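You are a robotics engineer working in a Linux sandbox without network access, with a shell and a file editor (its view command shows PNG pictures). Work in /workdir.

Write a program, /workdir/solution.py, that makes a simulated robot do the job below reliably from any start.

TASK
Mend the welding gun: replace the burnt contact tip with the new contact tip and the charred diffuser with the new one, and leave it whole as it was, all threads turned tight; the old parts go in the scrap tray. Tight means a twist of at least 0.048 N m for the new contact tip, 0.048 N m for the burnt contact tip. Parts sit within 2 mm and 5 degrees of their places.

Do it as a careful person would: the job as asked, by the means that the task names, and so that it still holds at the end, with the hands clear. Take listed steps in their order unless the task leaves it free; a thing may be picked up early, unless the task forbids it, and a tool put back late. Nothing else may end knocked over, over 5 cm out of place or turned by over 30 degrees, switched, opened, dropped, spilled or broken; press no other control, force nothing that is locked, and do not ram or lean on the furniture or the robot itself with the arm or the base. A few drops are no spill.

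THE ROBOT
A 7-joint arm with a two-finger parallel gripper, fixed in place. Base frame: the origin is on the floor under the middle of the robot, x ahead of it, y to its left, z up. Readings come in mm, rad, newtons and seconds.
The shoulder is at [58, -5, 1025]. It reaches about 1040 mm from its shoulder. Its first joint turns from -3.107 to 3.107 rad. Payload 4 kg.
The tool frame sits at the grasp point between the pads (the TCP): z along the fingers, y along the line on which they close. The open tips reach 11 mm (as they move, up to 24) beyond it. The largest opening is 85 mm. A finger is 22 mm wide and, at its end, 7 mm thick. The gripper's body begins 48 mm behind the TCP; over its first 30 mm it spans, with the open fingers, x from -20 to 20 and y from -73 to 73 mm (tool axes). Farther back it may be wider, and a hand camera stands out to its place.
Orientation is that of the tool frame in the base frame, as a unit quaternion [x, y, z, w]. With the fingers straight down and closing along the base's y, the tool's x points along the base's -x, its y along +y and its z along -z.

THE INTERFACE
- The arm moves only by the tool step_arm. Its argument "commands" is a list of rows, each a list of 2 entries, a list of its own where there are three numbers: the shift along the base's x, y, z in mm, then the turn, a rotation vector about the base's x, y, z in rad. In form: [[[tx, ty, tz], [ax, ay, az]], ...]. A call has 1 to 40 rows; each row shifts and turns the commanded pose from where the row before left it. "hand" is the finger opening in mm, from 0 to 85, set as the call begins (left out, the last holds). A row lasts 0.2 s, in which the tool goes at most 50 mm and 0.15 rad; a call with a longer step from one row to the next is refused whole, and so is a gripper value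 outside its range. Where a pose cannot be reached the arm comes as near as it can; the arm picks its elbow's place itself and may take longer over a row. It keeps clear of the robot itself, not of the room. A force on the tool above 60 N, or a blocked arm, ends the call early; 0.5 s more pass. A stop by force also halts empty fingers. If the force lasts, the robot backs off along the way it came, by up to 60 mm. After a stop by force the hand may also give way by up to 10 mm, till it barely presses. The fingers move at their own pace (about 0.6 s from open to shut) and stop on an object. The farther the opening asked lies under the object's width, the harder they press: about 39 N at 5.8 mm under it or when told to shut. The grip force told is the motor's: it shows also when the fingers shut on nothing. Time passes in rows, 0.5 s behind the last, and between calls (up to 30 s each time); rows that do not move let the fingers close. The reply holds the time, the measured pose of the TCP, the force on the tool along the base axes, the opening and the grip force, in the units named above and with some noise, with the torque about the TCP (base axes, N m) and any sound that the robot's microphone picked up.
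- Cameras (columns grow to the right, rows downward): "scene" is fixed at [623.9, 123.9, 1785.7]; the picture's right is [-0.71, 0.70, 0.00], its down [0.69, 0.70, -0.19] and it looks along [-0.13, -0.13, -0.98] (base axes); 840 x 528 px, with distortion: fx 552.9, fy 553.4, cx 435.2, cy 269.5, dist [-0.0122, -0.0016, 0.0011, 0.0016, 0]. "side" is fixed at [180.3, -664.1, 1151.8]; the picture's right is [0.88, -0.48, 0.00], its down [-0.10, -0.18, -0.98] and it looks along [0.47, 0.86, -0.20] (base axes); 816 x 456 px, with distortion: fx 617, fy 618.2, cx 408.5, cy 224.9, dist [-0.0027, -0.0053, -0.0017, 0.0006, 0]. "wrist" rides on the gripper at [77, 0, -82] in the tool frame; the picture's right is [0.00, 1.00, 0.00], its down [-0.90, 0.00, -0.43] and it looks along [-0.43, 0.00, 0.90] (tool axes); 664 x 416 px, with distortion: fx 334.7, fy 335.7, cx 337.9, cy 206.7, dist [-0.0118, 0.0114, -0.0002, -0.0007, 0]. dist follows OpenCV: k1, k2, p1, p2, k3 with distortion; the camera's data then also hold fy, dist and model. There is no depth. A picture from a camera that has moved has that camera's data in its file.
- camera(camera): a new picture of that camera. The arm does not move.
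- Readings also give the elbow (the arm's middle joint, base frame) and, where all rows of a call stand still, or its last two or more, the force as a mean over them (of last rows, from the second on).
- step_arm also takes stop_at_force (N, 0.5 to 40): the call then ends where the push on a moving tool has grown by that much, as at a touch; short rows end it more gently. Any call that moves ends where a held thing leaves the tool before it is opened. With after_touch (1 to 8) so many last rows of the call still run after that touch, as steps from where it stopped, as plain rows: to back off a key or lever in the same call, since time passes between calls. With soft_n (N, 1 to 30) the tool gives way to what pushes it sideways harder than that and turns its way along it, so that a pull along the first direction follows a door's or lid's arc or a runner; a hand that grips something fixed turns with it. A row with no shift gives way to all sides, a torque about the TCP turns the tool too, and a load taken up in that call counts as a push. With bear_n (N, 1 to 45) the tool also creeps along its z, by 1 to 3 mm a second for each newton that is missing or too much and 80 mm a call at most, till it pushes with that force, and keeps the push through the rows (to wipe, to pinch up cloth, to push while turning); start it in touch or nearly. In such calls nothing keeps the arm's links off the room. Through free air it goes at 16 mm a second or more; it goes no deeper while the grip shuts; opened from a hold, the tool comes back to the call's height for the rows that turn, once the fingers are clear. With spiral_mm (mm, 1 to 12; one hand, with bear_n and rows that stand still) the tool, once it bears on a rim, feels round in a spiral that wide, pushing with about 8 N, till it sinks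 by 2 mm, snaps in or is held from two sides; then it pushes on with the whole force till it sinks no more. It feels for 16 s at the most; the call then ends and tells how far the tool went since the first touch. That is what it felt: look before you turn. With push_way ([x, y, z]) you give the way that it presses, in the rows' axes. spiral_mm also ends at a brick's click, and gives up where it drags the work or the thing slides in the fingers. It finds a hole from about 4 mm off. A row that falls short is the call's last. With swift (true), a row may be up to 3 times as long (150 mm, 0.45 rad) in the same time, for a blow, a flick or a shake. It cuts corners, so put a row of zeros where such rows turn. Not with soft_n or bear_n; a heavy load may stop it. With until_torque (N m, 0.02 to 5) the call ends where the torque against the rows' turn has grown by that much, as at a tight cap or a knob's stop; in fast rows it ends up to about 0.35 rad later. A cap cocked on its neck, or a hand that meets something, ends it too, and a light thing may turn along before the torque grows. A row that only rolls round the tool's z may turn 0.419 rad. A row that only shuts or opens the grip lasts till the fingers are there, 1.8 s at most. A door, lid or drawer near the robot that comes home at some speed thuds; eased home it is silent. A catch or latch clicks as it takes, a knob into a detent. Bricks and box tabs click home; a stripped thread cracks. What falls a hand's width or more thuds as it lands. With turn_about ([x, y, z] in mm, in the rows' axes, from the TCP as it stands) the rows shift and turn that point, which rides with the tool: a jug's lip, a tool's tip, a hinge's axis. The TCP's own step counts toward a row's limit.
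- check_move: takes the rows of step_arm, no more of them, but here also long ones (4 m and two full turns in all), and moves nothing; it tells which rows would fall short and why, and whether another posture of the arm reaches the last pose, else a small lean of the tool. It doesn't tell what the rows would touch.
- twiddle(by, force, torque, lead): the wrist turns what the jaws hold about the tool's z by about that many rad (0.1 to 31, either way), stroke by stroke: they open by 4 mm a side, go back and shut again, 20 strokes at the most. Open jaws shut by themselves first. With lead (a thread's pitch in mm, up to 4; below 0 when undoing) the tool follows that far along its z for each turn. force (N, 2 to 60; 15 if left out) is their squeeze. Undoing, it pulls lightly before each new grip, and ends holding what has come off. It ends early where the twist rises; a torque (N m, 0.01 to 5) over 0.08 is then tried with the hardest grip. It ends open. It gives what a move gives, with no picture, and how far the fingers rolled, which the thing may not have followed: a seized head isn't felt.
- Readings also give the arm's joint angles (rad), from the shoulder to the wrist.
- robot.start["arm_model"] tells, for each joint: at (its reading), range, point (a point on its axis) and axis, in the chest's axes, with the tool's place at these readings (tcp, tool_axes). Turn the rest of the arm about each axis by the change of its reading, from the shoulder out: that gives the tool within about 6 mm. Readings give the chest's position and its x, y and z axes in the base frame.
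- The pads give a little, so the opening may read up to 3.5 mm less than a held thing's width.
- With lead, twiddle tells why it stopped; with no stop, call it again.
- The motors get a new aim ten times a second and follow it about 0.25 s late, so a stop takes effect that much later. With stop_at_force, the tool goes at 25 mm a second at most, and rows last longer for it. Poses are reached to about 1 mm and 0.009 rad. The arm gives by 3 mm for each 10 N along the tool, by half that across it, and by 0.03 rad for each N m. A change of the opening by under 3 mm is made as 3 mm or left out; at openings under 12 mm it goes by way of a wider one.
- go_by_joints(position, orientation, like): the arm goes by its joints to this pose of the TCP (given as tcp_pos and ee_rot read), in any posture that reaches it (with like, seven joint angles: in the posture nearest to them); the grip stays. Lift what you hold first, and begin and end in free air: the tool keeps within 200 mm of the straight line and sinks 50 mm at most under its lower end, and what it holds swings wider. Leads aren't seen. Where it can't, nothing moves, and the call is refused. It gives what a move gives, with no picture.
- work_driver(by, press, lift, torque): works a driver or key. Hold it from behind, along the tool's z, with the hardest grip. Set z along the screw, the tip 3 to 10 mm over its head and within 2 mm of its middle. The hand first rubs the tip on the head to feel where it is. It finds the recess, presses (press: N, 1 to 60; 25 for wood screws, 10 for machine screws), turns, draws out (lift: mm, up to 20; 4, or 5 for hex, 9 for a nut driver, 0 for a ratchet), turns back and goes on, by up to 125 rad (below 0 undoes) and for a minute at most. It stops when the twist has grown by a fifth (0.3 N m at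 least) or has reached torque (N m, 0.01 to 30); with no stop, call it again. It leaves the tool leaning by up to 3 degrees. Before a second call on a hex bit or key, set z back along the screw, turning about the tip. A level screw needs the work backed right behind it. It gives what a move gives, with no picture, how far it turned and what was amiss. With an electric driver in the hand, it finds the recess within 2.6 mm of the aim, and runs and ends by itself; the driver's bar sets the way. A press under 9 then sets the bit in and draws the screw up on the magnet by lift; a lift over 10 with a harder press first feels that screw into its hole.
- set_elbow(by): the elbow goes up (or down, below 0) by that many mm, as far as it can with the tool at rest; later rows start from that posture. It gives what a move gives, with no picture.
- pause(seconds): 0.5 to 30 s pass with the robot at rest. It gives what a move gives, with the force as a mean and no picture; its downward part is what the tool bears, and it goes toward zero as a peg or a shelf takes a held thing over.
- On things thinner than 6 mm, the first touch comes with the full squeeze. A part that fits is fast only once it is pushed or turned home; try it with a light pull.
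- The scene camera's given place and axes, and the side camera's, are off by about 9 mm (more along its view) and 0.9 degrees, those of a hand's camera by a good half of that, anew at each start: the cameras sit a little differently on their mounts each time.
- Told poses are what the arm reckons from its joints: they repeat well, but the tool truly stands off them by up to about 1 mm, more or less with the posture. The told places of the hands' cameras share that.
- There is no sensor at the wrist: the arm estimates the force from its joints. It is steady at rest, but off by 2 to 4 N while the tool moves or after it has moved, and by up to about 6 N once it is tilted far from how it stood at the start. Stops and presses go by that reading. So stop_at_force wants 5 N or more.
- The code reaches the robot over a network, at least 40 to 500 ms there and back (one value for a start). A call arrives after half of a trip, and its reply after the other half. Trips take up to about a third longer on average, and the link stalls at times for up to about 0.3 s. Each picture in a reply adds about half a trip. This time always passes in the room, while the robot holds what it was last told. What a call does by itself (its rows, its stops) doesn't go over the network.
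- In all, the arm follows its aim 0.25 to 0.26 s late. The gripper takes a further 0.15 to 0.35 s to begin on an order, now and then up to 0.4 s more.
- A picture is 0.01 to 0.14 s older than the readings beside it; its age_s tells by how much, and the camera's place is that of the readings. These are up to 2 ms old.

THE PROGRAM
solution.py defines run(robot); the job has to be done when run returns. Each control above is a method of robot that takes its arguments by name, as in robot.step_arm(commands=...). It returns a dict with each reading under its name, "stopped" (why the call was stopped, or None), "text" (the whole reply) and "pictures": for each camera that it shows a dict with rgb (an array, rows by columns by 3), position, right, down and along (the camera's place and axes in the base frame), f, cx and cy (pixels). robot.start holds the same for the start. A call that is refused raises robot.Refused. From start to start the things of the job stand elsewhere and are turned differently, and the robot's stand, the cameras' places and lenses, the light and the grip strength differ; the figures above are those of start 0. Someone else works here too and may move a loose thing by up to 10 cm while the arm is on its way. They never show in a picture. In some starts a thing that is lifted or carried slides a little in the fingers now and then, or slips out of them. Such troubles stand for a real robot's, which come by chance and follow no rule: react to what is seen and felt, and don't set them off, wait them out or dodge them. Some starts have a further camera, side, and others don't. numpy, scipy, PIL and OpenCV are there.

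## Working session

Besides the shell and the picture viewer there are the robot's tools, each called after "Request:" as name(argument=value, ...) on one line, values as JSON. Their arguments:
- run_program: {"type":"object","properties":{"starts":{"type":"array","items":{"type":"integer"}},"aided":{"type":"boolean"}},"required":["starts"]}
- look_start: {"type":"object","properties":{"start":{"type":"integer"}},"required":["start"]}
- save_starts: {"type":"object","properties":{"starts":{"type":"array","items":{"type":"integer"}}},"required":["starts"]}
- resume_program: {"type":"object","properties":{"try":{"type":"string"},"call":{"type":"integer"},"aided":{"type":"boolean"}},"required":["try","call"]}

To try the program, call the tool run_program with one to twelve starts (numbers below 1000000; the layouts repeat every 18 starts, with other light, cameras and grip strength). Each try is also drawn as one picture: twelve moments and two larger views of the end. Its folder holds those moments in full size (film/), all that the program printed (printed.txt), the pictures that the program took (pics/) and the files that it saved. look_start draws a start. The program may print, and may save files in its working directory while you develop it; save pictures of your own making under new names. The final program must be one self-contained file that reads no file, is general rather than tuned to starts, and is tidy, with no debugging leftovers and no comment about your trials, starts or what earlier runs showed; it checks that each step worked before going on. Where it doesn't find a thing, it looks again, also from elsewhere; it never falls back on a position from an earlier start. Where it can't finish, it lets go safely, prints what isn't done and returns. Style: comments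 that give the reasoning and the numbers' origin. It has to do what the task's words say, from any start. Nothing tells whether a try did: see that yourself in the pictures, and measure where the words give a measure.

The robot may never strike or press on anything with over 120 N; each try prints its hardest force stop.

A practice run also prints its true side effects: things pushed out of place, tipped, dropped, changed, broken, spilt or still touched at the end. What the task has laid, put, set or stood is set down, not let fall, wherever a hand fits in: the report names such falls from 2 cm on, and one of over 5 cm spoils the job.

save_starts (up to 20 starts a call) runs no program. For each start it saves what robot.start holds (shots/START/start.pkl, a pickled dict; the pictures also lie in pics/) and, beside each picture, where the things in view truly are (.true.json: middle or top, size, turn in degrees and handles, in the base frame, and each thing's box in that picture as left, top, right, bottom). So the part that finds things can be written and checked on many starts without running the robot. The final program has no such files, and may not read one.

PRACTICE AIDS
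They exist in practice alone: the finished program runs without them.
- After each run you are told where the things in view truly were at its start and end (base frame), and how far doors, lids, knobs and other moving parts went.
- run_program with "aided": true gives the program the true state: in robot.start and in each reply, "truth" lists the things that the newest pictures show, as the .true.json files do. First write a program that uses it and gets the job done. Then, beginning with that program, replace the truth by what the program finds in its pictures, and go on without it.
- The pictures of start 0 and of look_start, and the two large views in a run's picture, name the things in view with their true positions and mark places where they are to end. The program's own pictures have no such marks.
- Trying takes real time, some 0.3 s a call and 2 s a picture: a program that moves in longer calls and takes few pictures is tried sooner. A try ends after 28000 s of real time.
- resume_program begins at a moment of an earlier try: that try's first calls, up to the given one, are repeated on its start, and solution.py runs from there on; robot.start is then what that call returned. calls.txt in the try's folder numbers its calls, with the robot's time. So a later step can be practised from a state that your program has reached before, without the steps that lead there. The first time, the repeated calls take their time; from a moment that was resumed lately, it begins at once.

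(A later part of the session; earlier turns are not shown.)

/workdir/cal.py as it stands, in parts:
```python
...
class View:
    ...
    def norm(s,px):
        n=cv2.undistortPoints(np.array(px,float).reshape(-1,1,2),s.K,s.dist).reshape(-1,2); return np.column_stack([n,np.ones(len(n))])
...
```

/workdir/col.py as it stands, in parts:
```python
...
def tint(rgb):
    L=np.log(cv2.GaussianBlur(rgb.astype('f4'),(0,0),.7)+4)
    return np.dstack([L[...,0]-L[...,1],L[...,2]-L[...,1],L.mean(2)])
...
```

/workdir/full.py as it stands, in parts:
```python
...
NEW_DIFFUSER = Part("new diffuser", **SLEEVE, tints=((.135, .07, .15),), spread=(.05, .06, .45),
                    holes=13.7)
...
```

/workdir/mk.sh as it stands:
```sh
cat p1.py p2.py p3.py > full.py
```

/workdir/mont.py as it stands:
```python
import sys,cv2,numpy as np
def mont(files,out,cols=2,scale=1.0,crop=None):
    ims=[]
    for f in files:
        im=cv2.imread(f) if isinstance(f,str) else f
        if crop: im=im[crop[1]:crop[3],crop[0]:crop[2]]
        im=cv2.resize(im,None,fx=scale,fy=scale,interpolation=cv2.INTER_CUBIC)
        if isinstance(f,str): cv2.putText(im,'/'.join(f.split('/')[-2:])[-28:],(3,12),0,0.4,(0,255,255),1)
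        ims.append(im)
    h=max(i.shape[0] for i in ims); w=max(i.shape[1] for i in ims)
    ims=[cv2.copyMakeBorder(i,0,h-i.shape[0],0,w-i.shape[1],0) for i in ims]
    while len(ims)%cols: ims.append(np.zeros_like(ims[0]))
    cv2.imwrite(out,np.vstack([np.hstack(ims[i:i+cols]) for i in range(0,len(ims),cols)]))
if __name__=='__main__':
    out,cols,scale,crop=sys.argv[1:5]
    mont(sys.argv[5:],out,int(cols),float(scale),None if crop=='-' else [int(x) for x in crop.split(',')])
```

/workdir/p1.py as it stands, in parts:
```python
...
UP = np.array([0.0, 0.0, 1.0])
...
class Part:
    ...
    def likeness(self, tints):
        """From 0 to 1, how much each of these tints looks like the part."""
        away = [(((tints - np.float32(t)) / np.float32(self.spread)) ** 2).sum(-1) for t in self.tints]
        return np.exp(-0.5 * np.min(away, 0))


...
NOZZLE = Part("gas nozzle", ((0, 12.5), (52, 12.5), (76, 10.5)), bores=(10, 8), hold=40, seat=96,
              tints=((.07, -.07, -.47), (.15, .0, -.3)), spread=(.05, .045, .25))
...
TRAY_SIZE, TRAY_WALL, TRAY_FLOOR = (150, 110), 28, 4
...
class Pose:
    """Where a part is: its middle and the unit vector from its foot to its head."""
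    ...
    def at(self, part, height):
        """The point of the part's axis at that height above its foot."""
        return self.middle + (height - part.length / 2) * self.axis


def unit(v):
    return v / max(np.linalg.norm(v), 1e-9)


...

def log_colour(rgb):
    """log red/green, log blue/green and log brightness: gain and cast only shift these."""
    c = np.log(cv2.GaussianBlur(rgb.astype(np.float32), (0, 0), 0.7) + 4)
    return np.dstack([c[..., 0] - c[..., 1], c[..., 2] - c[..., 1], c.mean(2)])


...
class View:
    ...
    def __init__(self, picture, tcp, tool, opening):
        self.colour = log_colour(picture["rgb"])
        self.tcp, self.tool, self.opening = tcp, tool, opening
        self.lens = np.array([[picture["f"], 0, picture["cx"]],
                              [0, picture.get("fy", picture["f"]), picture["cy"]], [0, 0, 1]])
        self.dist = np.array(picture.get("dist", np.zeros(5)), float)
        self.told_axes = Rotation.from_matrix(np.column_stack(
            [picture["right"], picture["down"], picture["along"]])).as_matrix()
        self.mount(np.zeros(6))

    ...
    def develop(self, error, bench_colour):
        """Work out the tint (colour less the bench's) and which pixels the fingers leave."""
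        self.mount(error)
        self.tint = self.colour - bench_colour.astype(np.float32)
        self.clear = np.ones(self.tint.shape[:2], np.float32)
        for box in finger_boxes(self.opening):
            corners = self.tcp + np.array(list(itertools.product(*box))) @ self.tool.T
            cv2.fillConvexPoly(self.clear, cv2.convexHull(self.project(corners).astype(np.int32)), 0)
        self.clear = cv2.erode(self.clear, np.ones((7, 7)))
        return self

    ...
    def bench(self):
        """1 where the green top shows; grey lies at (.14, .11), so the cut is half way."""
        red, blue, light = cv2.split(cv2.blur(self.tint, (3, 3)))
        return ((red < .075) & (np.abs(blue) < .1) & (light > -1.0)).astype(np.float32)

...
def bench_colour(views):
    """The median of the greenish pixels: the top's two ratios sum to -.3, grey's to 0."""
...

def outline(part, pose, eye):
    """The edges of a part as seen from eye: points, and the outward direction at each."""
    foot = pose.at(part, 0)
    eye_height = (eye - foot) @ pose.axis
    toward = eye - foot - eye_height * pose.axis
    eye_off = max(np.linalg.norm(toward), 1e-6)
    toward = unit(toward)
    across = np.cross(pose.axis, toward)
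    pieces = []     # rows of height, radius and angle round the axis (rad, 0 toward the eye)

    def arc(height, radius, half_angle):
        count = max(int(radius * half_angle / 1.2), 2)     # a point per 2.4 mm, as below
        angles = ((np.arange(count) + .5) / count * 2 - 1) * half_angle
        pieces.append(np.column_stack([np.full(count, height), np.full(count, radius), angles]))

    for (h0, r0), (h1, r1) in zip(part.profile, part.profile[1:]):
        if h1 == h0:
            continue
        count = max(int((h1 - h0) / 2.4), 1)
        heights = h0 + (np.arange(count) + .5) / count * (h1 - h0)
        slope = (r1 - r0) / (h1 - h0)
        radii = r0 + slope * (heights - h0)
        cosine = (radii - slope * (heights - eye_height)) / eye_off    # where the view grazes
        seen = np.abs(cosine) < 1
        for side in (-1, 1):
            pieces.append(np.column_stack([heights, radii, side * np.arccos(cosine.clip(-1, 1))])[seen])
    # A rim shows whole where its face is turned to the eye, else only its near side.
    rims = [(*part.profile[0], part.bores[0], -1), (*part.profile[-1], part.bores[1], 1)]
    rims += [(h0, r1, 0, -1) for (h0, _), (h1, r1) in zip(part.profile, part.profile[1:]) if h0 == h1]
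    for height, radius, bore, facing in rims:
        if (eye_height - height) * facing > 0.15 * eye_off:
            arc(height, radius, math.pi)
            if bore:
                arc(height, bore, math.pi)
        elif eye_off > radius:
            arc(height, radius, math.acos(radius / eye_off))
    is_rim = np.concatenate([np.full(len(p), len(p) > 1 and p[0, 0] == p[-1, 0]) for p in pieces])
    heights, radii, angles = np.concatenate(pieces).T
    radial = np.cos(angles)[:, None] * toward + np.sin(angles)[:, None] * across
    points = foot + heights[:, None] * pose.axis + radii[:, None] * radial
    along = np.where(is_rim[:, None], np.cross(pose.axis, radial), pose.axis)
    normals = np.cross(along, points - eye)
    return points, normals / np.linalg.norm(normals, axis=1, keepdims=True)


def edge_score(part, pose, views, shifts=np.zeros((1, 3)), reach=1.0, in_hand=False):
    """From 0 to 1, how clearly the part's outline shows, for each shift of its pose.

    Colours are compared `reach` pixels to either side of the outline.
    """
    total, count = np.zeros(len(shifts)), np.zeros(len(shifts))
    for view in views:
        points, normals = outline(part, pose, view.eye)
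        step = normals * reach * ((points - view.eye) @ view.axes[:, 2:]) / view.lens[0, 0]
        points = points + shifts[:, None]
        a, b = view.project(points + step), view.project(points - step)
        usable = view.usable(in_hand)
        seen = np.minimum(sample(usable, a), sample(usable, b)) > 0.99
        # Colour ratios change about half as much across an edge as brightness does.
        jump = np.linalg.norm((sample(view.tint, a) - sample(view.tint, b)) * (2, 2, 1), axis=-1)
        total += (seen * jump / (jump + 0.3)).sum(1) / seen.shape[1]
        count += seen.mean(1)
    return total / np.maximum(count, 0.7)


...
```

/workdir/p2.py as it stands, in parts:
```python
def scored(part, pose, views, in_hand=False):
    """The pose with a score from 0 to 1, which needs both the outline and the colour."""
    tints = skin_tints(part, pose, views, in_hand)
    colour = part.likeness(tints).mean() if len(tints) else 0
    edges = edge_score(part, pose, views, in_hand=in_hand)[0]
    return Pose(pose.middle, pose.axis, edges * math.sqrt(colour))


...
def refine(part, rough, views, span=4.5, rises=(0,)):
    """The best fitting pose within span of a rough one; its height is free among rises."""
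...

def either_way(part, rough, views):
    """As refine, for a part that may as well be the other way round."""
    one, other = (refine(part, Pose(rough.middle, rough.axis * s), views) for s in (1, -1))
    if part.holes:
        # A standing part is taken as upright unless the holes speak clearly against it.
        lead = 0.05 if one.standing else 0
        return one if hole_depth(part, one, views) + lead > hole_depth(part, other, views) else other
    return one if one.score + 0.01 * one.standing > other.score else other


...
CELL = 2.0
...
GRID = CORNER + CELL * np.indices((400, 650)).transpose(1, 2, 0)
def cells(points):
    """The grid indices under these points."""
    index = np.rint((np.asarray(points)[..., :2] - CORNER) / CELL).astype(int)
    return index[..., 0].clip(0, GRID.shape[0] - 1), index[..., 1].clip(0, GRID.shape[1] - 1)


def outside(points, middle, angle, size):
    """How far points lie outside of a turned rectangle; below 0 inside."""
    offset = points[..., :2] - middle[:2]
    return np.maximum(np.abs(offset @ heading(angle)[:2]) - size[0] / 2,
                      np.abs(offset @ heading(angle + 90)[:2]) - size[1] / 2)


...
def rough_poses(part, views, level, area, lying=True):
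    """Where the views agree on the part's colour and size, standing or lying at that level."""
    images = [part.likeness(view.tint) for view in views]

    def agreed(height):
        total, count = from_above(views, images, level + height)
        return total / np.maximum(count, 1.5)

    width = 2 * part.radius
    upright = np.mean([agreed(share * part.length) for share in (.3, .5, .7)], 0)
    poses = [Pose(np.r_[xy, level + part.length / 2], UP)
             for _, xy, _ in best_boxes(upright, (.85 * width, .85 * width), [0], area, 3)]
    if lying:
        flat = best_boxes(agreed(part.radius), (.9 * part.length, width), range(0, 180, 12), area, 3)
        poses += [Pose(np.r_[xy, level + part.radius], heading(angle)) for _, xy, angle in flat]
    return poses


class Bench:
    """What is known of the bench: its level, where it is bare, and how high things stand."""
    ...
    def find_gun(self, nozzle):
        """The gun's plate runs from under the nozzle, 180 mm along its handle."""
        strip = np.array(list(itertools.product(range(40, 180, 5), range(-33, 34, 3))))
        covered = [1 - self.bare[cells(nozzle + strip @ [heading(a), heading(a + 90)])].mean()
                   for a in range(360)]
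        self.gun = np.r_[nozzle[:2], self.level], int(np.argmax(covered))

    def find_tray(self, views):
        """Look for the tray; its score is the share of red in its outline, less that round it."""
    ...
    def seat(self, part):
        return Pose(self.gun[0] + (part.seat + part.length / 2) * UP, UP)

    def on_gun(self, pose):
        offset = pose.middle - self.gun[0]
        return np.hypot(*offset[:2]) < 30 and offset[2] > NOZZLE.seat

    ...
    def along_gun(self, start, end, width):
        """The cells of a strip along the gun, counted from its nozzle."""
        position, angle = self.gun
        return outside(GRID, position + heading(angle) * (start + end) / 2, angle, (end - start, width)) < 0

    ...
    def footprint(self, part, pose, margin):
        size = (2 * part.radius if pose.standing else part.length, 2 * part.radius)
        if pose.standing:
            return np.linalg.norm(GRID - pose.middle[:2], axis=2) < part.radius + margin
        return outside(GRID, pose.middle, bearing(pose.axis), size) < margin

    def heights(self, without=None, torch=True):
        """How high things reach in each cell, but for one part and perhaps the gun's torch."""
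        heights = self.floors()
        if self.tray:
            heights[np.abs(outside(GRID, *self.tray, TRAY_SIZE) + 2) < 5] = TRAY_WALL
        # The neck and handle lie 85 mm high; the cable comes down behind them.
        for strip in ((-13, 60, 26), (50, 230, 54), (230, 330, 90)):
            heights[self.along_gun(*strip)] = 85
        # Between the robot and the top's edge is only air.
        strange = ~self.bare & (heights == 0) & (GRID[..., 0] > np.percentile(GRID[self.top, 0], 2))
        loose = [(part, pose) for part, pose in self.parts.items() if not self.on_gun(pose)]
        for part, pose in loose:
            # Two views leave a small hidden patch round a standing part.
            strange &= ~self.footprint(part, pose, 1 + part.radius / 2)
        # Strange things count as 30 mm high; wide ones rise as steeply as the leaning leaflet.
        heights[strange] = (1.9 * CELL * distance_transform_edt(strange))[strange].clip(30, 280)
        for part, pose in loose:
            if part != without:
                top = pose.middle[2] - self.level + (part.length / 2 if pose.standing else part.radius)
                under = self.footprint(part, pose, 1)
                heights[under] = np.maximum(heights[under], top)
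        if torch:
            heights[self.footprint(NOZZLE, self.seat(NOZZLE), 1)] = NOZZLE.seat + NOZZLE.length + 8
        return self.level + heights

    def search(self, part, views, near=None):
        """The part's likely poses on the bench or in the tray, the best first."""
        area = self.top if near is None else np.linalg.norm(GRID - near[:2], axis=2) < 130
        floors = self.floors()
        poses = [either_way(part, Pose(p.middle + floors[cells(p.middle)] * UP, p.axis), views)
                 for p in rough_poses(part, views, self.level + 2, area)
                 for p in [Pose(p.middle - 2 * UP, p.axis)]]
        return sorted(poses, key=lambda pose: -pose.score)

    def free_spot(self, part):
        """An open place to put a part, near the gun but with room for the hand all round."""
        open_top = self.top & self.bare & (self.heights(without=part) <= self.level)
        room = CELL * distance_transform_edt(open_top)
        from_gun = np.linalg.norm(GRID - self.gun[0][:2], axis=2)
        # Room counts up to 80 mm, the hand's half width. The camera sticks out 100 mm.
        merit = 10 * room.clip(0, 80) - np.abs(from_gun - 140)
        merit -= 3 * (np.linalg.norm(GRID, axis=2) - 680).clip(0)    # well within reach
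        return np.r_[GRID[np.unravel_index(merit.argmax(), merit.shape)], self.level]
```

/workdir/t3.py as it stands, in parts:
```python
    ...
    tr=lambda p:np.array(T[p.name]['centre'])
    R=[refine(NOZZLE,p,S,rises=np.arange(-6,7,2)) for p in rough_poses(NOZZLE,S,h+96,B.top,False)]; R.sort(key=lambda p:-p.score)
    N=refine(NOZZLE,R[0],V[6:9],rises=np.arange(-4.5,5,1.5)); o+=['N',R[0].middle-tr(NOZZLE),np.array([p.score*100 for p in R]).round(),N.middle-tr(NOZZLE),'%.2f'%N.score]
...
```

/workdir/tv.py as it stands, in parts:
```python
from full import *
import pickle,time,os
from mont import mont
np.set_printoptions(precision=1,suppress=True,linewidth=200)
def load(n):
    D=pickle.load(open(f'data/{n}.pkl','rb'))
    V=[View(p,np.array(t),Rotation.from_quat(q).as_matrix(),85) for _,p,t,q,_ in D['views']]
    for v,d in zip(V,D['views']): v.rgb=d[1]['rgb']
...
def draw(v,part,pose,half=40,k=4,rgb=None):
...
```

View /workdir/v/b.png

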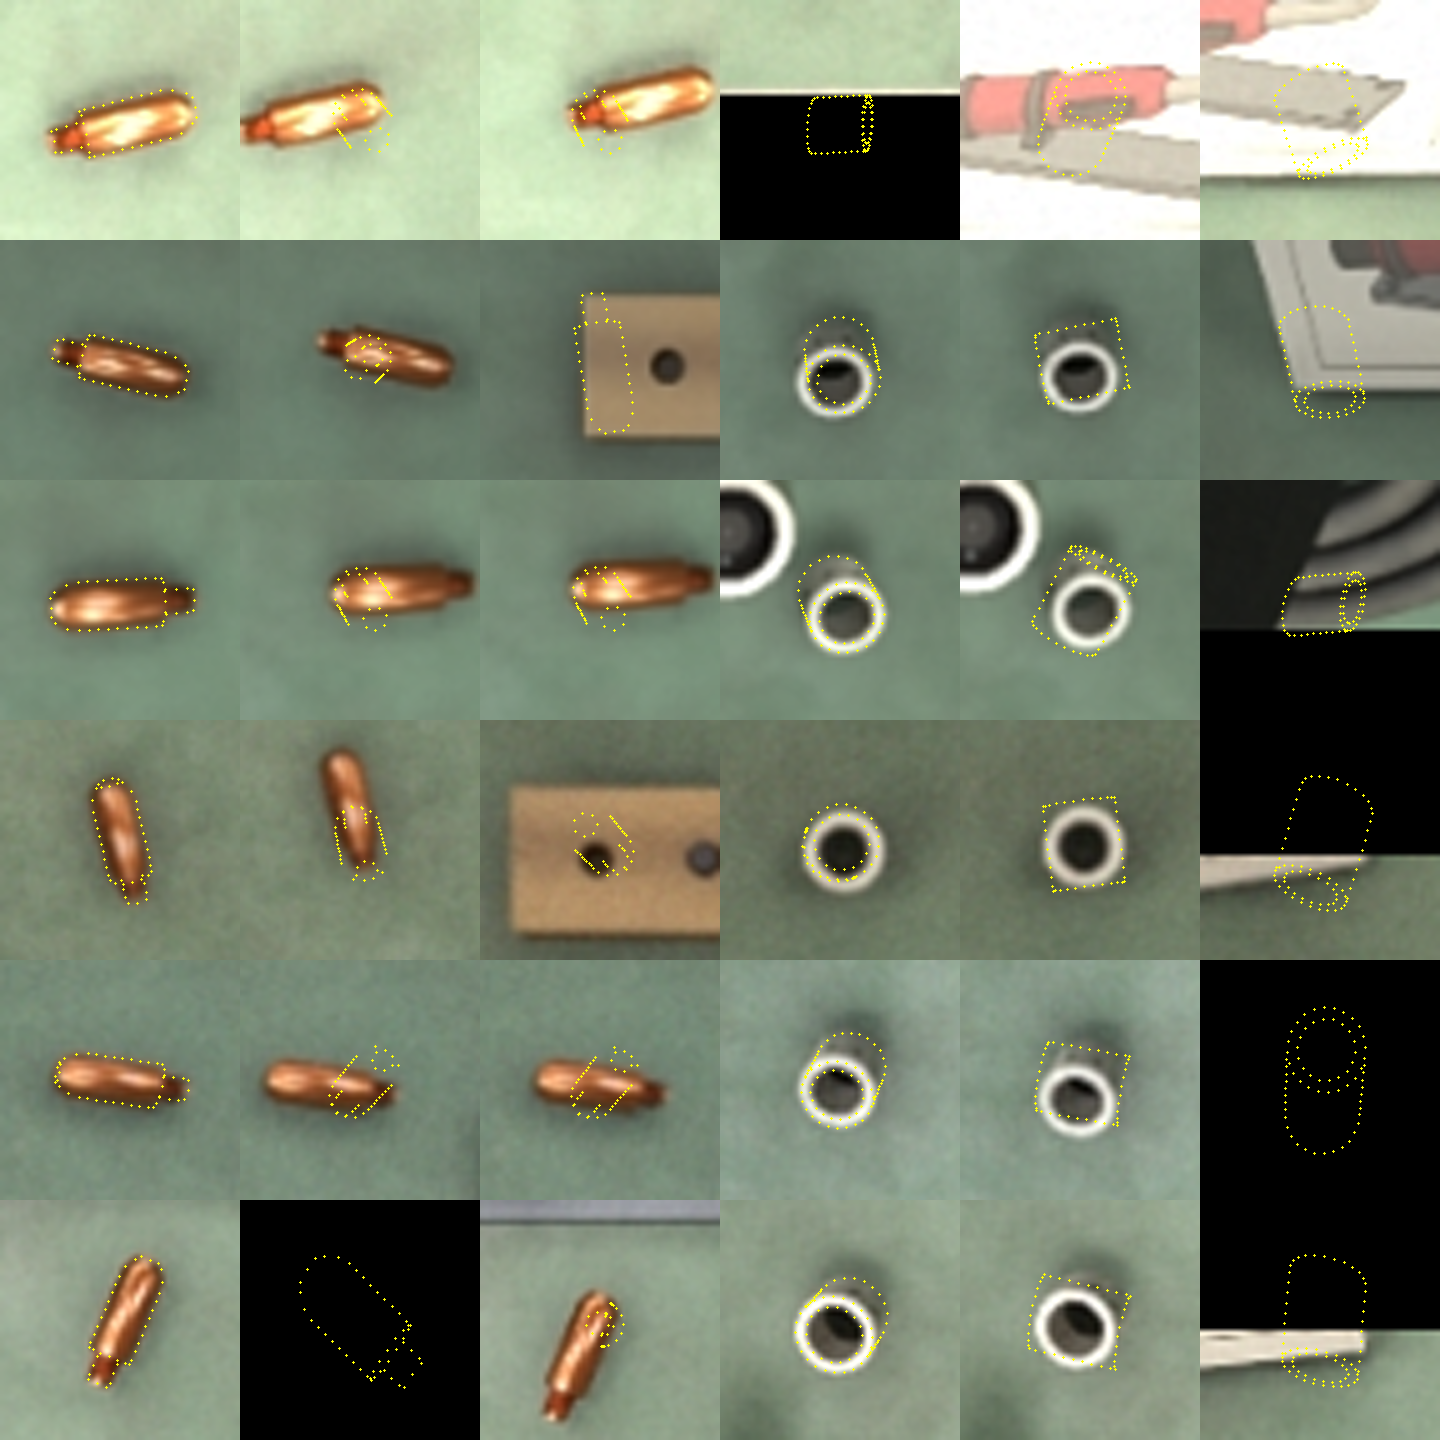

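View /workdir/v/a.png

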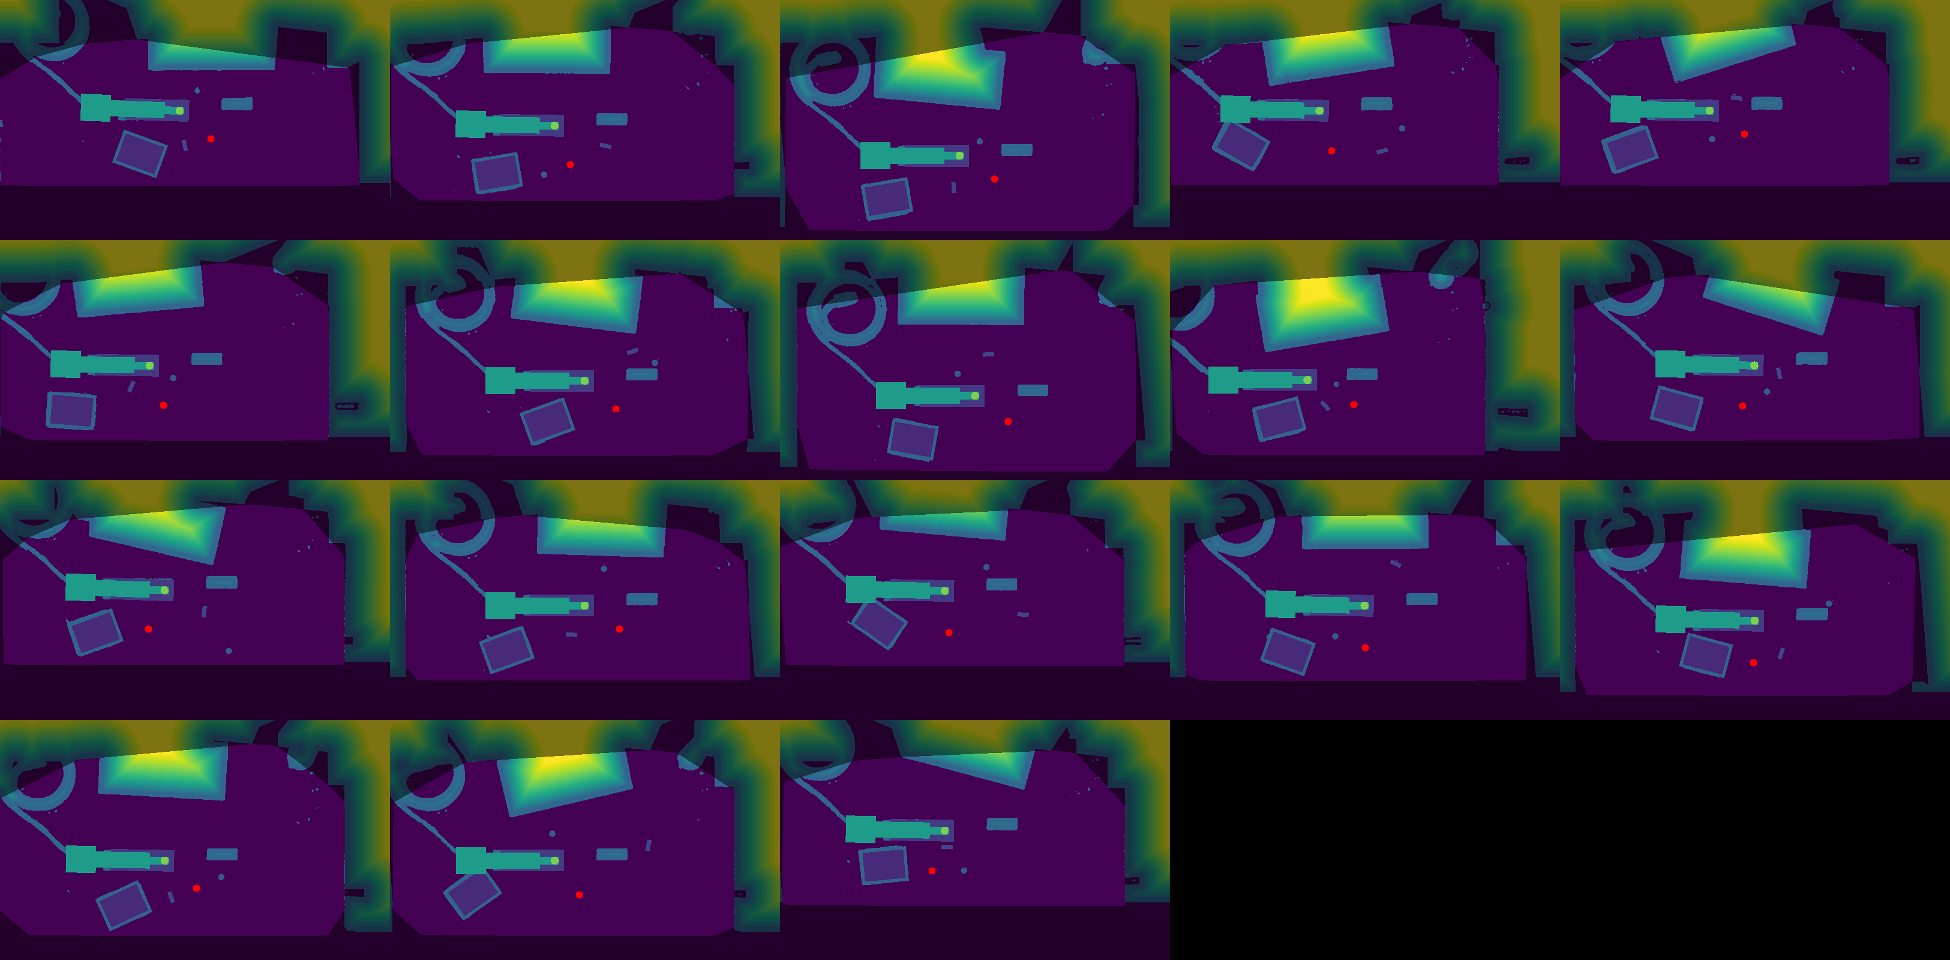

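```bash
cd /workdir && python3 - <<'E'
s=open('p1.py').read()
a=s.index('def outline('); b=s.index('def edge_score')
s=s[:a]+'''def outline(part, pose, eye):
    """The edges of a part as seen from eye: points, and the outward direction at each."""
    foot = pose.at(part, 0)
    eye_height = (eye - foot) @ pose.axis
    toward = eye - foot - eye_height * pose.axis
    eye_off = np.linalg.norm(toward)
    toward = unit(toward)
    h, r = np.array([(0, 0), *part.profile, (part.length, 0)], float).T
    dh, dr = np.diff(h), np.diff(r)
    # Each face, the two ends among them, is turned to the eye within this angle of its side.
    graze = np.arccos(((dh * r[:-1] + dr * (eye_height - h[:-1])) / (dh * eye_off + 1e-9)).clip(-1, 1))
    rows = []     # height, radius, angle round the axis (rad), and 1 on a ring

    def spread(start, end, length):
        count = max(round(length / 2.4), 1)      # a point every 2.4 mm
        return [start + (end - start) * (k + .5) / count for k in range(count)]

    def ring(height, radius, first, last):
        if (last - first) * radius > 1:
            rows.extend((height, radius, a, 1) for a in spread(first, last, (last - first) * radius))

    for i in range(len(dh)):
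        if dh[i] and 0 < graze[i] < math.pi:
            rows += [(h[i] + t * dh[i], r[i] + t * dr[i], graze[i], 0) for t in spread(0, 1, dh[i])]
        if i and dr[i - 1] * dh[i] >= dh[i - 1] * dr[i]:
            # A sharp rim shows wherever a face of it does, a soft bend only against the background.
            first, last = sorted(graze[i - 1:i + 1])
            ring(h[i], r[i], first if dh[i] and dh[i - 1] else 0, last)
    ring(0, part.bores[0], 0, graze[0])
    ring(part.length, part.bores[1], 0, graze[-1])
    heights, radii, angles, on_ring = np.vstack([rows, np.multiply(rows, [1, 1, -1, 1])]).T
    radial = np.cos(angles)[:, None] * toward + np.sin(angles)[:, None] * np.cross(pose.axis, toward)
    points = foot + heights[:, None] * pose.axis + radii[:, None] * radial
    normals = np.cross(np.where(on_ring[:, None], np.cross(pose.axis, radial), pose.axis), points - eye)
    # Seen from the head's side, a tip's shoulder hides some of its thread.
    shoulder = h[r.argmax()]
    share = (shoulder - heights) / np.maximum(eye_height - heights, 1e-6)
    passing = np.linalg.norm(points + share[:, None] * (eye - points) - pose.at(part, shoulder), axis=1)
    shown = (share <= 0) | (share > 1) | (passing > part.radius)
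    return points[shown], (normals / np.linalg.norm(normals, axis=1, keepdims=True))[shown]


'''+s[b:]
open('p1.py','w').write(s)
s=open('p2.py').read()
a=s.index('    def heights(self'); b=s.index('    def free_spot')
s=s[:a]+'''    def heights(self, without=None, torch=True):
        """How high things reach in each cell, but for one part and perhaps the gun's torch."""
        heights = self.floors()
        if self.tray:
            heights[np.abs(outside(GRID, *self.tray, TRAY_SIZE) + 2) < 5] = TRAY_WALL
        # The neck and handle lie 85 mm high; the cable comes down behind them.
        for strip in ((-13, 60, 26), (50, 230, 54), (230, 320, 70)):
            heights[self.along_gun(*strip)] = 85
        # Between the robot and the top's edge is only air.
        strange = ~self.bare & (heights == 0) & (GRID[..., 0] > np.percentile(GRID[self.top, 0], 2))
        loose = [(part, pose) for part, pose in self.parts.items() if not self.on_gun(pose)]
        for part, pose in loose:
            # Two views leave a small hidden patch round a standing part.
            strange &= ~self.footprint(part, pose, 1 + part.radius / 2)
        # Strange things count as 30 mm high; wide ones rise as steeply as the leaning leaflet.
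        heights[strange] = (1.9 * CELL * distance_transform_edt(strange))[strange].clip(30, 280)
        for part, pose in loose:
            if part != without:
                top = pose.middle[2] - self.level + (part.length / 2 if pose.standing else part.radius)
                under = self.footprint(part, pose, 1)
                heights[under] = np.maximum(heights[under], top)
        if torch:
            heights[self.footprint(NOZZLE, self.seat(NOZZLE), 1)] = NOZZLE.seat + NOZZLE.length + 8
        return self.level + heights

    def search(self, part, views, near=None):
        """The part's likely poses on the bench or in the tray, the best first."""
        # The leaflet, which has the parts' pictures on it, is told by its rise and left out.
        tall = self.heights(without=part, torch=False) > self.level + 90
        area = self.top & (CELL * distance_transform_edt(~tall) > 50)
        if near is not None:
            area &= np.linalg.norm(GRID - near[:2], axis=2) < 130
        floors = self.floors()
        poses = [either_way(part, Pose(rough.middle + floors[cells(rough.middle)] * UP, rough.axis), views)
                 for rough in rough_poses(part, views, self.level, area)]
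        return sorted(poses, key=lambda pose: -pose.score)

'''+s[b:]
open('p2.py','w').write(s)
E
sh mk.sh; cat > t2.py <<'E'
from tv import *
ims=[]
for n in range(18,36):
    V,T,e,c,h=load(n); S=V[:6]; B=Bench(S,h); N=np.array(T['gas nozzle']['centre'])
    R=rough_poses(NOZZLE,S,h+96,B.top,False); print(n,[r.middle-N for r in R])
    if n==26: ims=[draw(v,NOZZLE,Pose(N,UP),70,2) for v in S]+[draw(v,NOZZLE,Pose(N,UP),70,2,(np.dstack([NOZZLE.likeness(v.tint)]*3)*255).astype(np.uint8)) for v in S]
mont(ims,'v/a.png',6)
E
python3 t2.py
```

```text
18 [array([-4. , -6. , -1.1]), array([ 132. , -164. ,   -1.1]), array([-250. , -354. ,   -1.1])]
19 [array([-2. , -2. , -0.1]), array([ 96. , 374. ,  -0.1]), array([-222. , -458. ,   -0.1])]
20 [array([ 0. ,  0. , -0.8]), array([-190. , -124. ,   -0.8]), array([148. , 418. ,  -0.8])]
21 [array([-4. ,  0. , -0.8]), array([ 84. , 368. ,  -0.8]), array([ 64. , 336. ,  -0.8])]
22 [array([-2.,  2., -3.]), array([-204., -478.,   -3.]), array([ 84., 366.,  -3.])]
23 [array([ 0. ,  0. , -0.6]), array([-220. , -508. ,   -0.6]), array([-222. , -428. ,   -0.6])]
24 [array([-2., -2.,  1.]), array([-204., -348.,    1.]), array([-204., -312.,    1.])]
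25 [array([ 0. , -2. ,  0.1]), array([244. ,  26. ,   0.1]), array([-240. ,  -84. ,    0.1])]
26 [array([  2. , -18. ,  -1.4]), array([-204. , -464. ,   -1.4]), array([-182. , -556. ,   -1.4])]
27 [array([ 0. ,  0. , -0.9]), array([152. , -44. ,  -0.9]), array([-12. , 228. ,  -0.9])]
28 [array([ 2. , -2. , -2.7]), array([-198. , -436. ,   -2.7]), array([164. , 196. ,  -2.7])]
29 [array([ 0. , -2. , -0.9]), array([-222. , -364. ,   -0.9]), array([132. , 438. ,  -0.9])]
30 [array([ 2. , -4. ,  1.2]), array([ 76. , 364. ,   1.2]), array([ 62. , 342. ,   1.2])]
31 [array([ 0. ,  0. , -1.1]), array([-18. , 218. ,  -1.1]), array([130. , 438. ,  -1.1])]
32 [array([-2. ,  0. , -1.2]), array([-210. , -364. ,   -1.2]), array([240. , 270. ,  -1.2])]
33 [array([ 0. ,  0. , -1.4]), array([-208. , -394. ,   -1.4]), array([-204. , -234. ,   -1.4])]
34 [array([ 0. ,  2. , -0.4]), array([-208. , -390. ,   -0.4]), array([204. , -66. ,  -0.4])]
35 [array([-2., -2., -1.]), array([ 32., 366.,  -1.]), array([-28., 192.,  -1.])]
```

View /workdir/v/a.png

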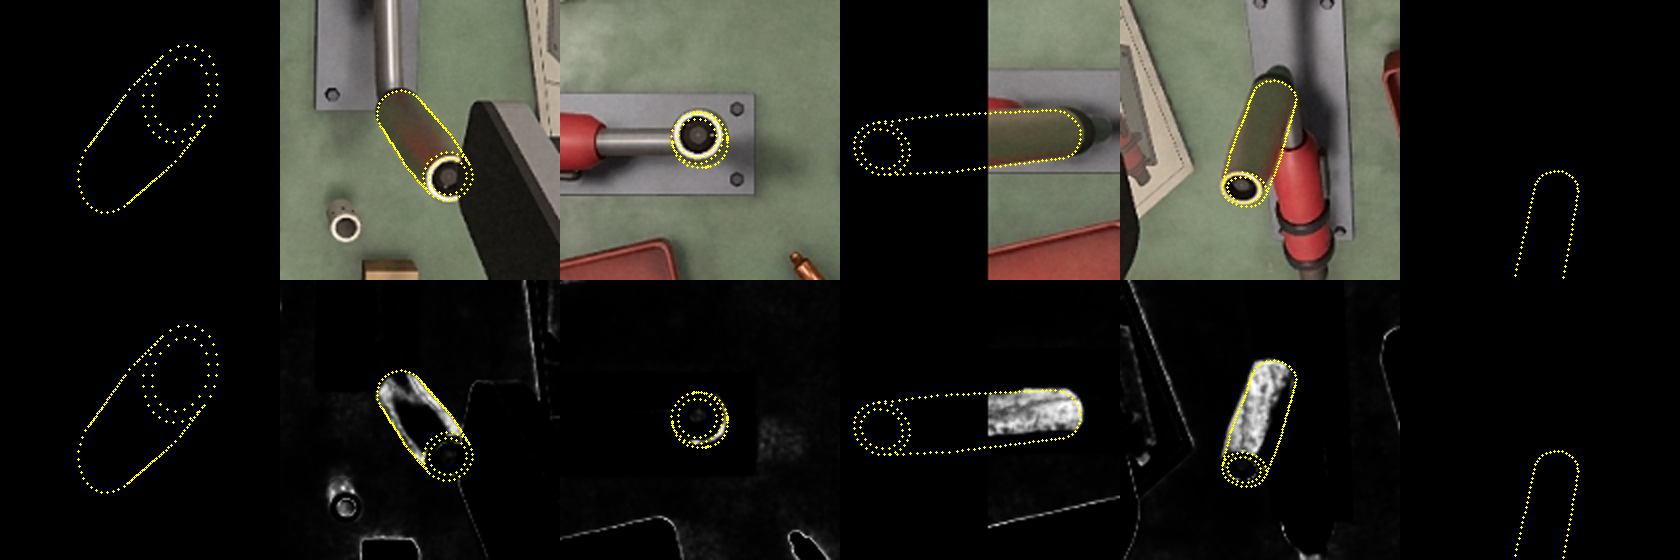

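```bash
cd /workdir && python3 - <<'E'
s=open('p2.py').read()
s=s.replace('''def either_way(part, rough, views):
    """As refine, for a part that may as well be the other way round."""
    one, other = (refine(part, Pose(rough.middle, rough.axis * s), views) for s in (1, -1))''','''def either_way(part, rough, views):
    """As refine, for a part that was found by its colour and may be the other way round."""
    one, other = (refine(part, Pose(rough.middle, rough.axis * s), views, span=1.5 * (part.length // 6 + 1))
                  for s in (1, -1))''')
open('p2.py','w').write(s)
s=open('t3.py').read()
s=s.replace("refine(NOZZLE,p,S,rises=np.arange(-6,7,2))","refine(NOZZLE,p,S,21,(-3,0,3))")
open('t3.py','w').write(s)
E
sh mk.sh; python3 t3.py
```

```text
18 N [-0.3 -0.1  0.4] [38.  6.  0.] [-0.1 -0.1  0.7] 0.42 88 tray True [0. 2.] 1.0 | [ 0.8 -0.   0.7] 1 [45. 17. 17.] | [-107.9  657.    -0.8] 0.0 [33. 31. 31.] 5s
19 N [-0.6 -0.2  0.4] [42. 12. 11.] [-0.   0.   0.7] 0.46 89 tray True [-1.  1.] 2.0 | [-0.3  0.2  0.7] 1 [61. 49. 17.] | [-2.2 -1.2  0.7] 1.0 [46. 28. 23.] 5s
20 N [-0.3  0.4 -0. ] [47. 12.  8.] [-0.   0.3  0.9] 0.44 90 tray True [-3.  3.] 0.0 | [0.3 1.  0.9] 0 [57. 35. 33.] | [0.  1.3 0.9] 1.0 [48. 26. 23.] 4s
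21 N [-0.2  1.   0.2] [40. 12. 11.] [-0.   0.7  1.1] 0.38 89 tray True [2. 6.] -2.0 | [0.5 2.  1.1] -1 [56. 45. 18.] | [2.6 2.4 1.1] 1.0 [49. 31. 24.] 4s
22 N [ 0.3  0.6 -0.4] [42. 13.  7.] [0.2 0.2 0.8] 0.40 89 tray True [1. 5.] 0.0 | [0.3 0.9 0.8] -1 [57. 29. 29.] | [0.4 1.  0.8] -1.0 [46. 27. 25.] 4s
23 N [ 0.3 -0.1  0.9] [41. 13. 11.] [0.2 0.2 1.5] 0.44 89 tray True [-1.  6.] -1.0 | [1.2 0.2 1.5] -1 [53. 35. 29.] | [0.8 0.8 1.5] 1.0 [46. 28. 26.] 4s
24 N [-0.9  0.8  0.6] [41. 10.  8.] [-0.7  0.4  1.2] 0.43 90 tray True [-2.  2.] 0.0 | [-0.5  1.3  1.2] 0 [61. 46. 46.] | [ 0.3 -0.3  1.2] 1.0 [44. 31. 23.] 4s
25 N [-1.  -1.8  0.9] [38. 10.  7.] [-0.4 -1.3  0.2] 0.43 90 tray True [-4. -1.] 2.0 | [-1.4 -3.3  0.2] 1 [58. 40. 39.] | [-1.  -2.9  0.2] 1.0 [42. 26. 25.] 4s
26 N [ 1.3 -0.8 -0.4] [35. 11. 10.] [ 1.3 -0.9  0.5] 0.43 89 tray True [0. 2.] -3.0 | [ 1.  -1.5  0.5] 1 [58. 37. 37.] | [ 1.6 -1.7  0.5] 1.0 [48. 25. 25.] 4s
27 N [0.7 1.2 0. ] [42. 10.  8.] [0.6 1.2 0.7] 0.43 89 tray True [0. 4.] 2.0 | [1.6 1.5 0.7] 0 [58. 24. 24.] | [1.6 1.  0.7] 1.0 [50. 27. 25.] 4s
28 N [2.5 1.  0. ] [35.  7.  6.] [1.3 0.3 1. ] 0.41 88 tray True [4. 4.] 1.0 | [3.1 0.3 1. ] 0 [53. 32. 30.] | [2.9 2.3 1. ] 1.0 [46. 32. 27.] 5s
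29 N [ 0.1 -0.1  0.2] [47. 12. 11.] [0.1 0.2 1.5] 0.47 90 tray True [-1.  2.] -1.0 | [0.4 0.  1.5] -89 [60. 49. 49.] | [-0.1 -0.   1.5] 1.0 [48. 28. 24.] 4s
30 N [-1.8 -0.7  0.1] [29. 13. 12.] [-0.6 -0.5  0.8] 0.39 89 tray True [-1.  3.] -2.0 | [-1.4 -0.2  0.8] 1 [53. 44. 44.] | [-2.6  0.5  0.8] 1.0 [36. 30. 27.] 4s
31 N [-0.4  0.8  0.1] [38. 13.  9.] [-0.   0.7  0.7] 0.42 89 tray True [-3.  2.] -2.0 | [0.6 2.  0.7] -1 [54. 20. 20.] | [0.  0.  0.7] 1.0 [44. 27. 25.] 4s
32 N [0.3 0.5 0.1] [42. 10. 10.] [-0.2  0.1  0. ] 0.41 89 tray True [-1.  1.] 0.0 | [0.5 0.4 0. ] -1 [55. 35. 34.] | [-0.1  0.4  0. ] 1.0 [51. 34. 31.] 4s
33 N [-0.  -0.9 -0.4] [41.  8.  6.] [-0.1 -0.6  0.5] 0.46 89 tray True [-2.  1.] 2.0 | [ 0.  -0.5  0.5] 0 [56. 42. 35.] | [-0.3 -1.   0.5] 1.0 [54. 31. 28.] 4s
34 N [ 0.1 -0.5  0.2] [38.  8.  8.] [ 0.  -0.8  0.7] 0.43 90 tray True [0. 4.] -1.0 | [ 0.8 -0.4  0.7] 0 [57. 33. 31.] | [-0.2  0.1  0.7] 1.0 [39. 27. 24.] 4s
35 N [-0.4 -1.1  0.2] [41.  8.  5.] [-0.2 -0.4  0.5] 0.44 89 tray True [1. 1.] -2.0 | [-0.2 -1.   0.5] -90 [58. 37. 37.] | [-0.5 -0.4  0.5] 1.0 [49. 31. 28.] 5s
```

```bash
cd /workdir && cat > t2.py <<'E'
from tv import *
V,T,e,c,h=load(18); S=V[:6]; N=np.array(T['new diffuser']['centre']); P=Pose(N,UP); print(N,c,scored(NEW_DIFFUSER,P,S).score,refine(NEW_DIFFUSER,P,S))
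B=Bench(S,h); B.find_gun(np.array(T['gas nozzle']['centre'])); B.find_tray(S)
for p in B.search(NEW_DIFFUSER,S): print(p)
ims=[draw(v,NEW_DIFFUSER,P,35,4) for v in S]+[draw(v,NEW_DIFFUSER,P,35,4,(np.dstack([NEW_DIFFUSER.likeness(v.tint)]*3)*255).astype(np.uint8)) for v in S]
mont(ims,'v/a.png',6)
E
python3 t2.py
```

```text
[745.  43. 751.] [-0.1 -0.2  5.3] 0.33857949955637534 Pose(middle=array([744.3,  42.6, 751. ]), axis=array([0., 0., 1.]), score=np.float64(0.34139712964133395))
Pose(middle=array([637.4, 702. , 748.4]), axis=array([-1.,  0.,  0.]), score=np.float64(0.3310114363802731))
Pose(middle=array([859.9, 534.9, 749.9]), axis=array([0., 0., 1.]), score=np.float64(0.3111953236169149))
Pose(middle=array([853.8, 530.8, 748.4]), axis=array([ 1. , -0.3,  0. ]), score=np.float64(0.30490058631827177))
Pose(middle=array([866.3, 554.6, 749.9]), axis=array([0., 0., 1.]), score=np.float64(0.2825413151526224))
Pose(middle=array([636. , 701.1, 749.9]), axis=array([0., 0., 1.]), score=np.float64(0.21195309677554922))
Pose(middle=array([779.6, 701.3, 748.4]), axis=array([-1. , -0.1,  0. ]), score=np.float64(0.1613814026701859))
```

View /workdir/v/a.png

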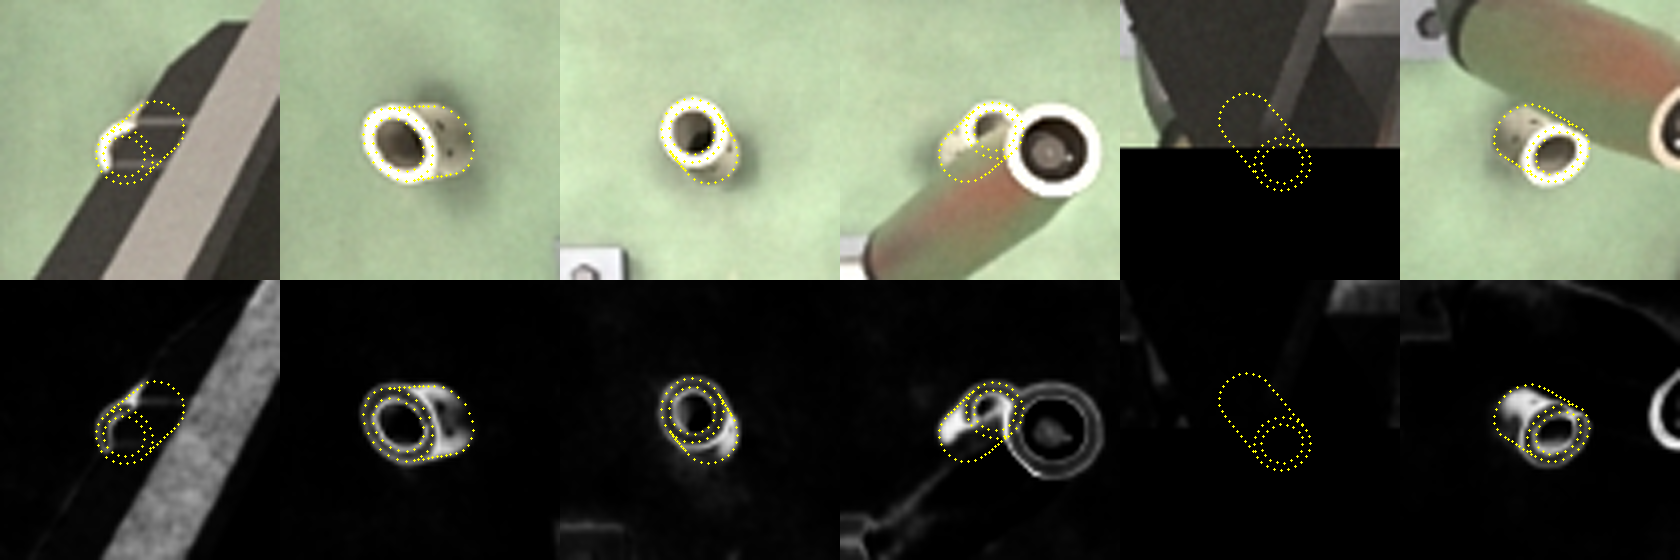

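```bash
cd /workdir && python3 - <<'E'
s=open('p1.py').read()
s=s.replace('''        self.colour = log_colour(picture["rgb"])
''','''        self.colour = log_colour(picture["rgb"])
        self.glare = self.colour[..., 2] > math.log(248)
''')
s=s.replace('''        self.tint = self.colour - bench_colour.astype(np.float32)
''','''        self.tint = self.colour - bench_colour.astype(np.float32)
        self.tint[self.glare, :2] = GREY     # the camera's cast is lost where it is dazzled
''')
s=s.replace('''def log_colour(rgb):''','''GREY = (.14, .11)      # the tint of white and grey things


def log_colour(rgb):''')
s=s.replace('"""1 where the green top shows; grey lies at (.14, .11), so the cut is half way."""','"""1 where the green top shows; the cut lies half way to grey."""')
open('p1.py','w').write(s)
s=open('p2.py').read()
s=s.replace('''    images = [part.likeness(view.tint) for view in views]
''','''    # Being unlike the bench helps where shade or glare spoil a part's own colour.
    images = [np.maximum(part.likeness(view.tint), 0.5 * (1 - view.bench())) for view in views]
''')
s=s.replace("area, 3)","area, 4)")
s=s.replace('''        area = self.top & (CELL * distance_transform_edt(~tall) > 50)
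''','''        area = self.top & (CELL * distance_transform_edt(~tall) > 50)
        area &= np.linalg.norm(GRID, axis=2) < 920      # beyond this no grip reaches
''')
open('p2.py','w').write(s)
E
sh mk.sh; python3 t3.py | cut -d'|' -f1,2,3 | cut -c1-230
```

```text
18 N [-0.2 -0.1  0.4] [38.  7.  2.  2.] [-0.1 -0.1  0.7] 0.41 88 tray True [0. 2.] 1.0 | [ 0.8 -0.   0.7] 1 [45. 17. 17.] | [-1.  -0.5  0.7] 1.0 [34. 24. 22.] 7s
19 N [-0.6 -0.2  0.4] [42.  9.  6.  2.] [-0.   0.1  0.7] 0.46 89 tray True [-1.  1.] 2.0 | [-0.4  0.1  0.7] 1 [61. 49. 49.] | [ 0.1 -0.2  0.7] 1.0 [54. 28. 23.] 7s
20 N [-0.4  0.4 -0.1] [46.  7.  6.  2.] [-0.   0.3  1. ] 0.44 90 tray True [-3.  3.] 0.0 | [0.3 1.  1. ] 0 [57. 33. 33.] | [0.  1.4 1. ] 1.0 [48. 26. 23.] 7s
21 N [-0.2  1.   0.2] [40. 11.  3.  2.] [-0.   0.8  1.2] 0.38 89 tray True [0. 6.] -2.0 | [0.4 2.  1.2] -1 [55. 45. 45.] | [2.6 2.4 1.2] 1.0 [49. 31. 24.] 6s
22 N [ 0.4  0.7 -0.5] [42.  5.  4.  3.] [0.2 0.1 0.8] 0.41 89 tray True [1. 5.] 0.0 | [0.3 0.9 0.8] -1 [57. 31. 29.] | [0.4 0.9 0.8] -1.0 [46. 27. 25.] 7s
23 N [ 0.3 -0.1  0.9] [41. 13.  8.  7.] [0.2 0.2 1.5] 0.44 89 tray True [-1.  6.] -1.0 | [1.2 0.2 1.5] -1 [53. 31. 15.] | [0.8 0.8 1.5] 1.0 [46. 28. 26.] 6s
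24 N [-0.9  0.8  0.5] [41.  7.  7.  1.] [-0.7  0.4  1.2] 0.43 90 tray True [-2.  2.] 0.0 | [-0.5  1.3  1.2] 0 [61. 46. 46.] | [ 0.2 -0.4  1.2] 1.0 [44. 31. 24.] 7s
25 N [-1.  -1.8  0.8] [38.  2.  2.  0.] [-0.3 -1.3  0.2] 0.43 90 tray True [-4. -1.] 2.0 | [-1.4 -3.3  0.2] 1 [58. 40. 40.] | [-1.  -2.9  0.2] 1.0 [42. 26. 25.] 6s
26 N [ 1.2 -0.7 -0.4] [36. 35.  8.  4.] [ 1.3 -0.9  0.5] 0.43 89 tray True [0. 2.] -3.0 | [ 1.  -1.5  0.5] 1 [58. 37. 34.] | [ 1.6 -1.6  0.5] 1.0 [48. 25. 25.] 7s
27 N [0.7 1.2 0. ] [42. 10.  9.  2.] [0.6 1.2 0.7] 0.43 89 tray True [0. 4.] 2.0 | [1.7 1.5 0.7] 0 [58. 24. 24.] | [1.5 1.  0.7] 1.0 [50. 27. 25.] 6s
28 N [2.5 0.9 0.1] [35.  6.  3.  1.] [1.3 0.3 1. ] 0.41 88 tray True [4. 4.] 1.0 | [3.1 0.2 1. ] 1 [53. 32. 30.] | [2.9 2.3 1. ] 1.0 [46. 32. 27.] 6s
29 N [ 0.1 -0.1  0.2] [47. 10. 10.  1.] [0.1 0.1 1.4] 0.47 90 tray True [-1.  2.] -1.0 | [ 0.5 -0.1  1.4] -90 [61. 49. 49.] | [-0.1 -0.1  1.4] 1.0 [48. 28. 24.] 6s
30 N [-1.8 -0.7  0.1] [29.  6.  3.  3.] [-0.7 -0.5  0.9] 0.39 89 tray True [-1.  3.] -2.0 | [-1.4 -0.2  0.9] 1 [53. 44. 44.] | [-2.5  0.7  0.9] 1.0 [36. 30. 29.] 7s
31 N [-0.4  0.8  0.1] [38. 11.  9.  2.] [-0.   0.7  0.7] 0.42 89 tray True [-3.  2.] -2.0 | [0.6 2.  0.7] -1 [54. 20. 20.] | [0.  0.1 0.7] 1.0 [44. 27. 26.] 7s
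32 N [0.3 0.5 0.1] [42.  7.  1.  1.] [-0.2  0.1  0. ] 0.41 89 tray True [-1.  1.] 0.0 | [0.5 0.4 0. ] -1 [55. 34. 34.] | [-0.1  0.5  0. ] 1.0 [51. 34. 25.] 6s
33 N [-0.  -0.9 -0.4] [41.  8.  6.  1.] [-0.1 -0.6  0.6] 0.46 89 tray True [-2.  1.] 2.0 | [ 0.  -0.4  0.6] 1 [56. 35. 35.] | [-0.3 -0.6  0.6] 1.0 [54. 28. 23.] 6s
34 N [ 0.1 -0.6  0.2] [38. 10.  9.  3.] [ 0.  -0.8  0.7] 0.43 90 tray True [0. 4.] -1.0 | [ 0.9 -0.5  0.7] 0 [57. 31. 13.] | [-0.2  0.1  0.7] 1.0 [39. 27. 24.] 6s
35 N [-0.4 -1.1  0.2] [41.  6.  3.  3.] [-0.2 -0.4  0.5] 0.44 89 tray True [1. 1.] -2.0 | [-0.3 -1.   0.5] -90 [58. 37. 37.] | [-0.5 -0.3  0.5] 1.0 [49. 28. 27.] 6s
```

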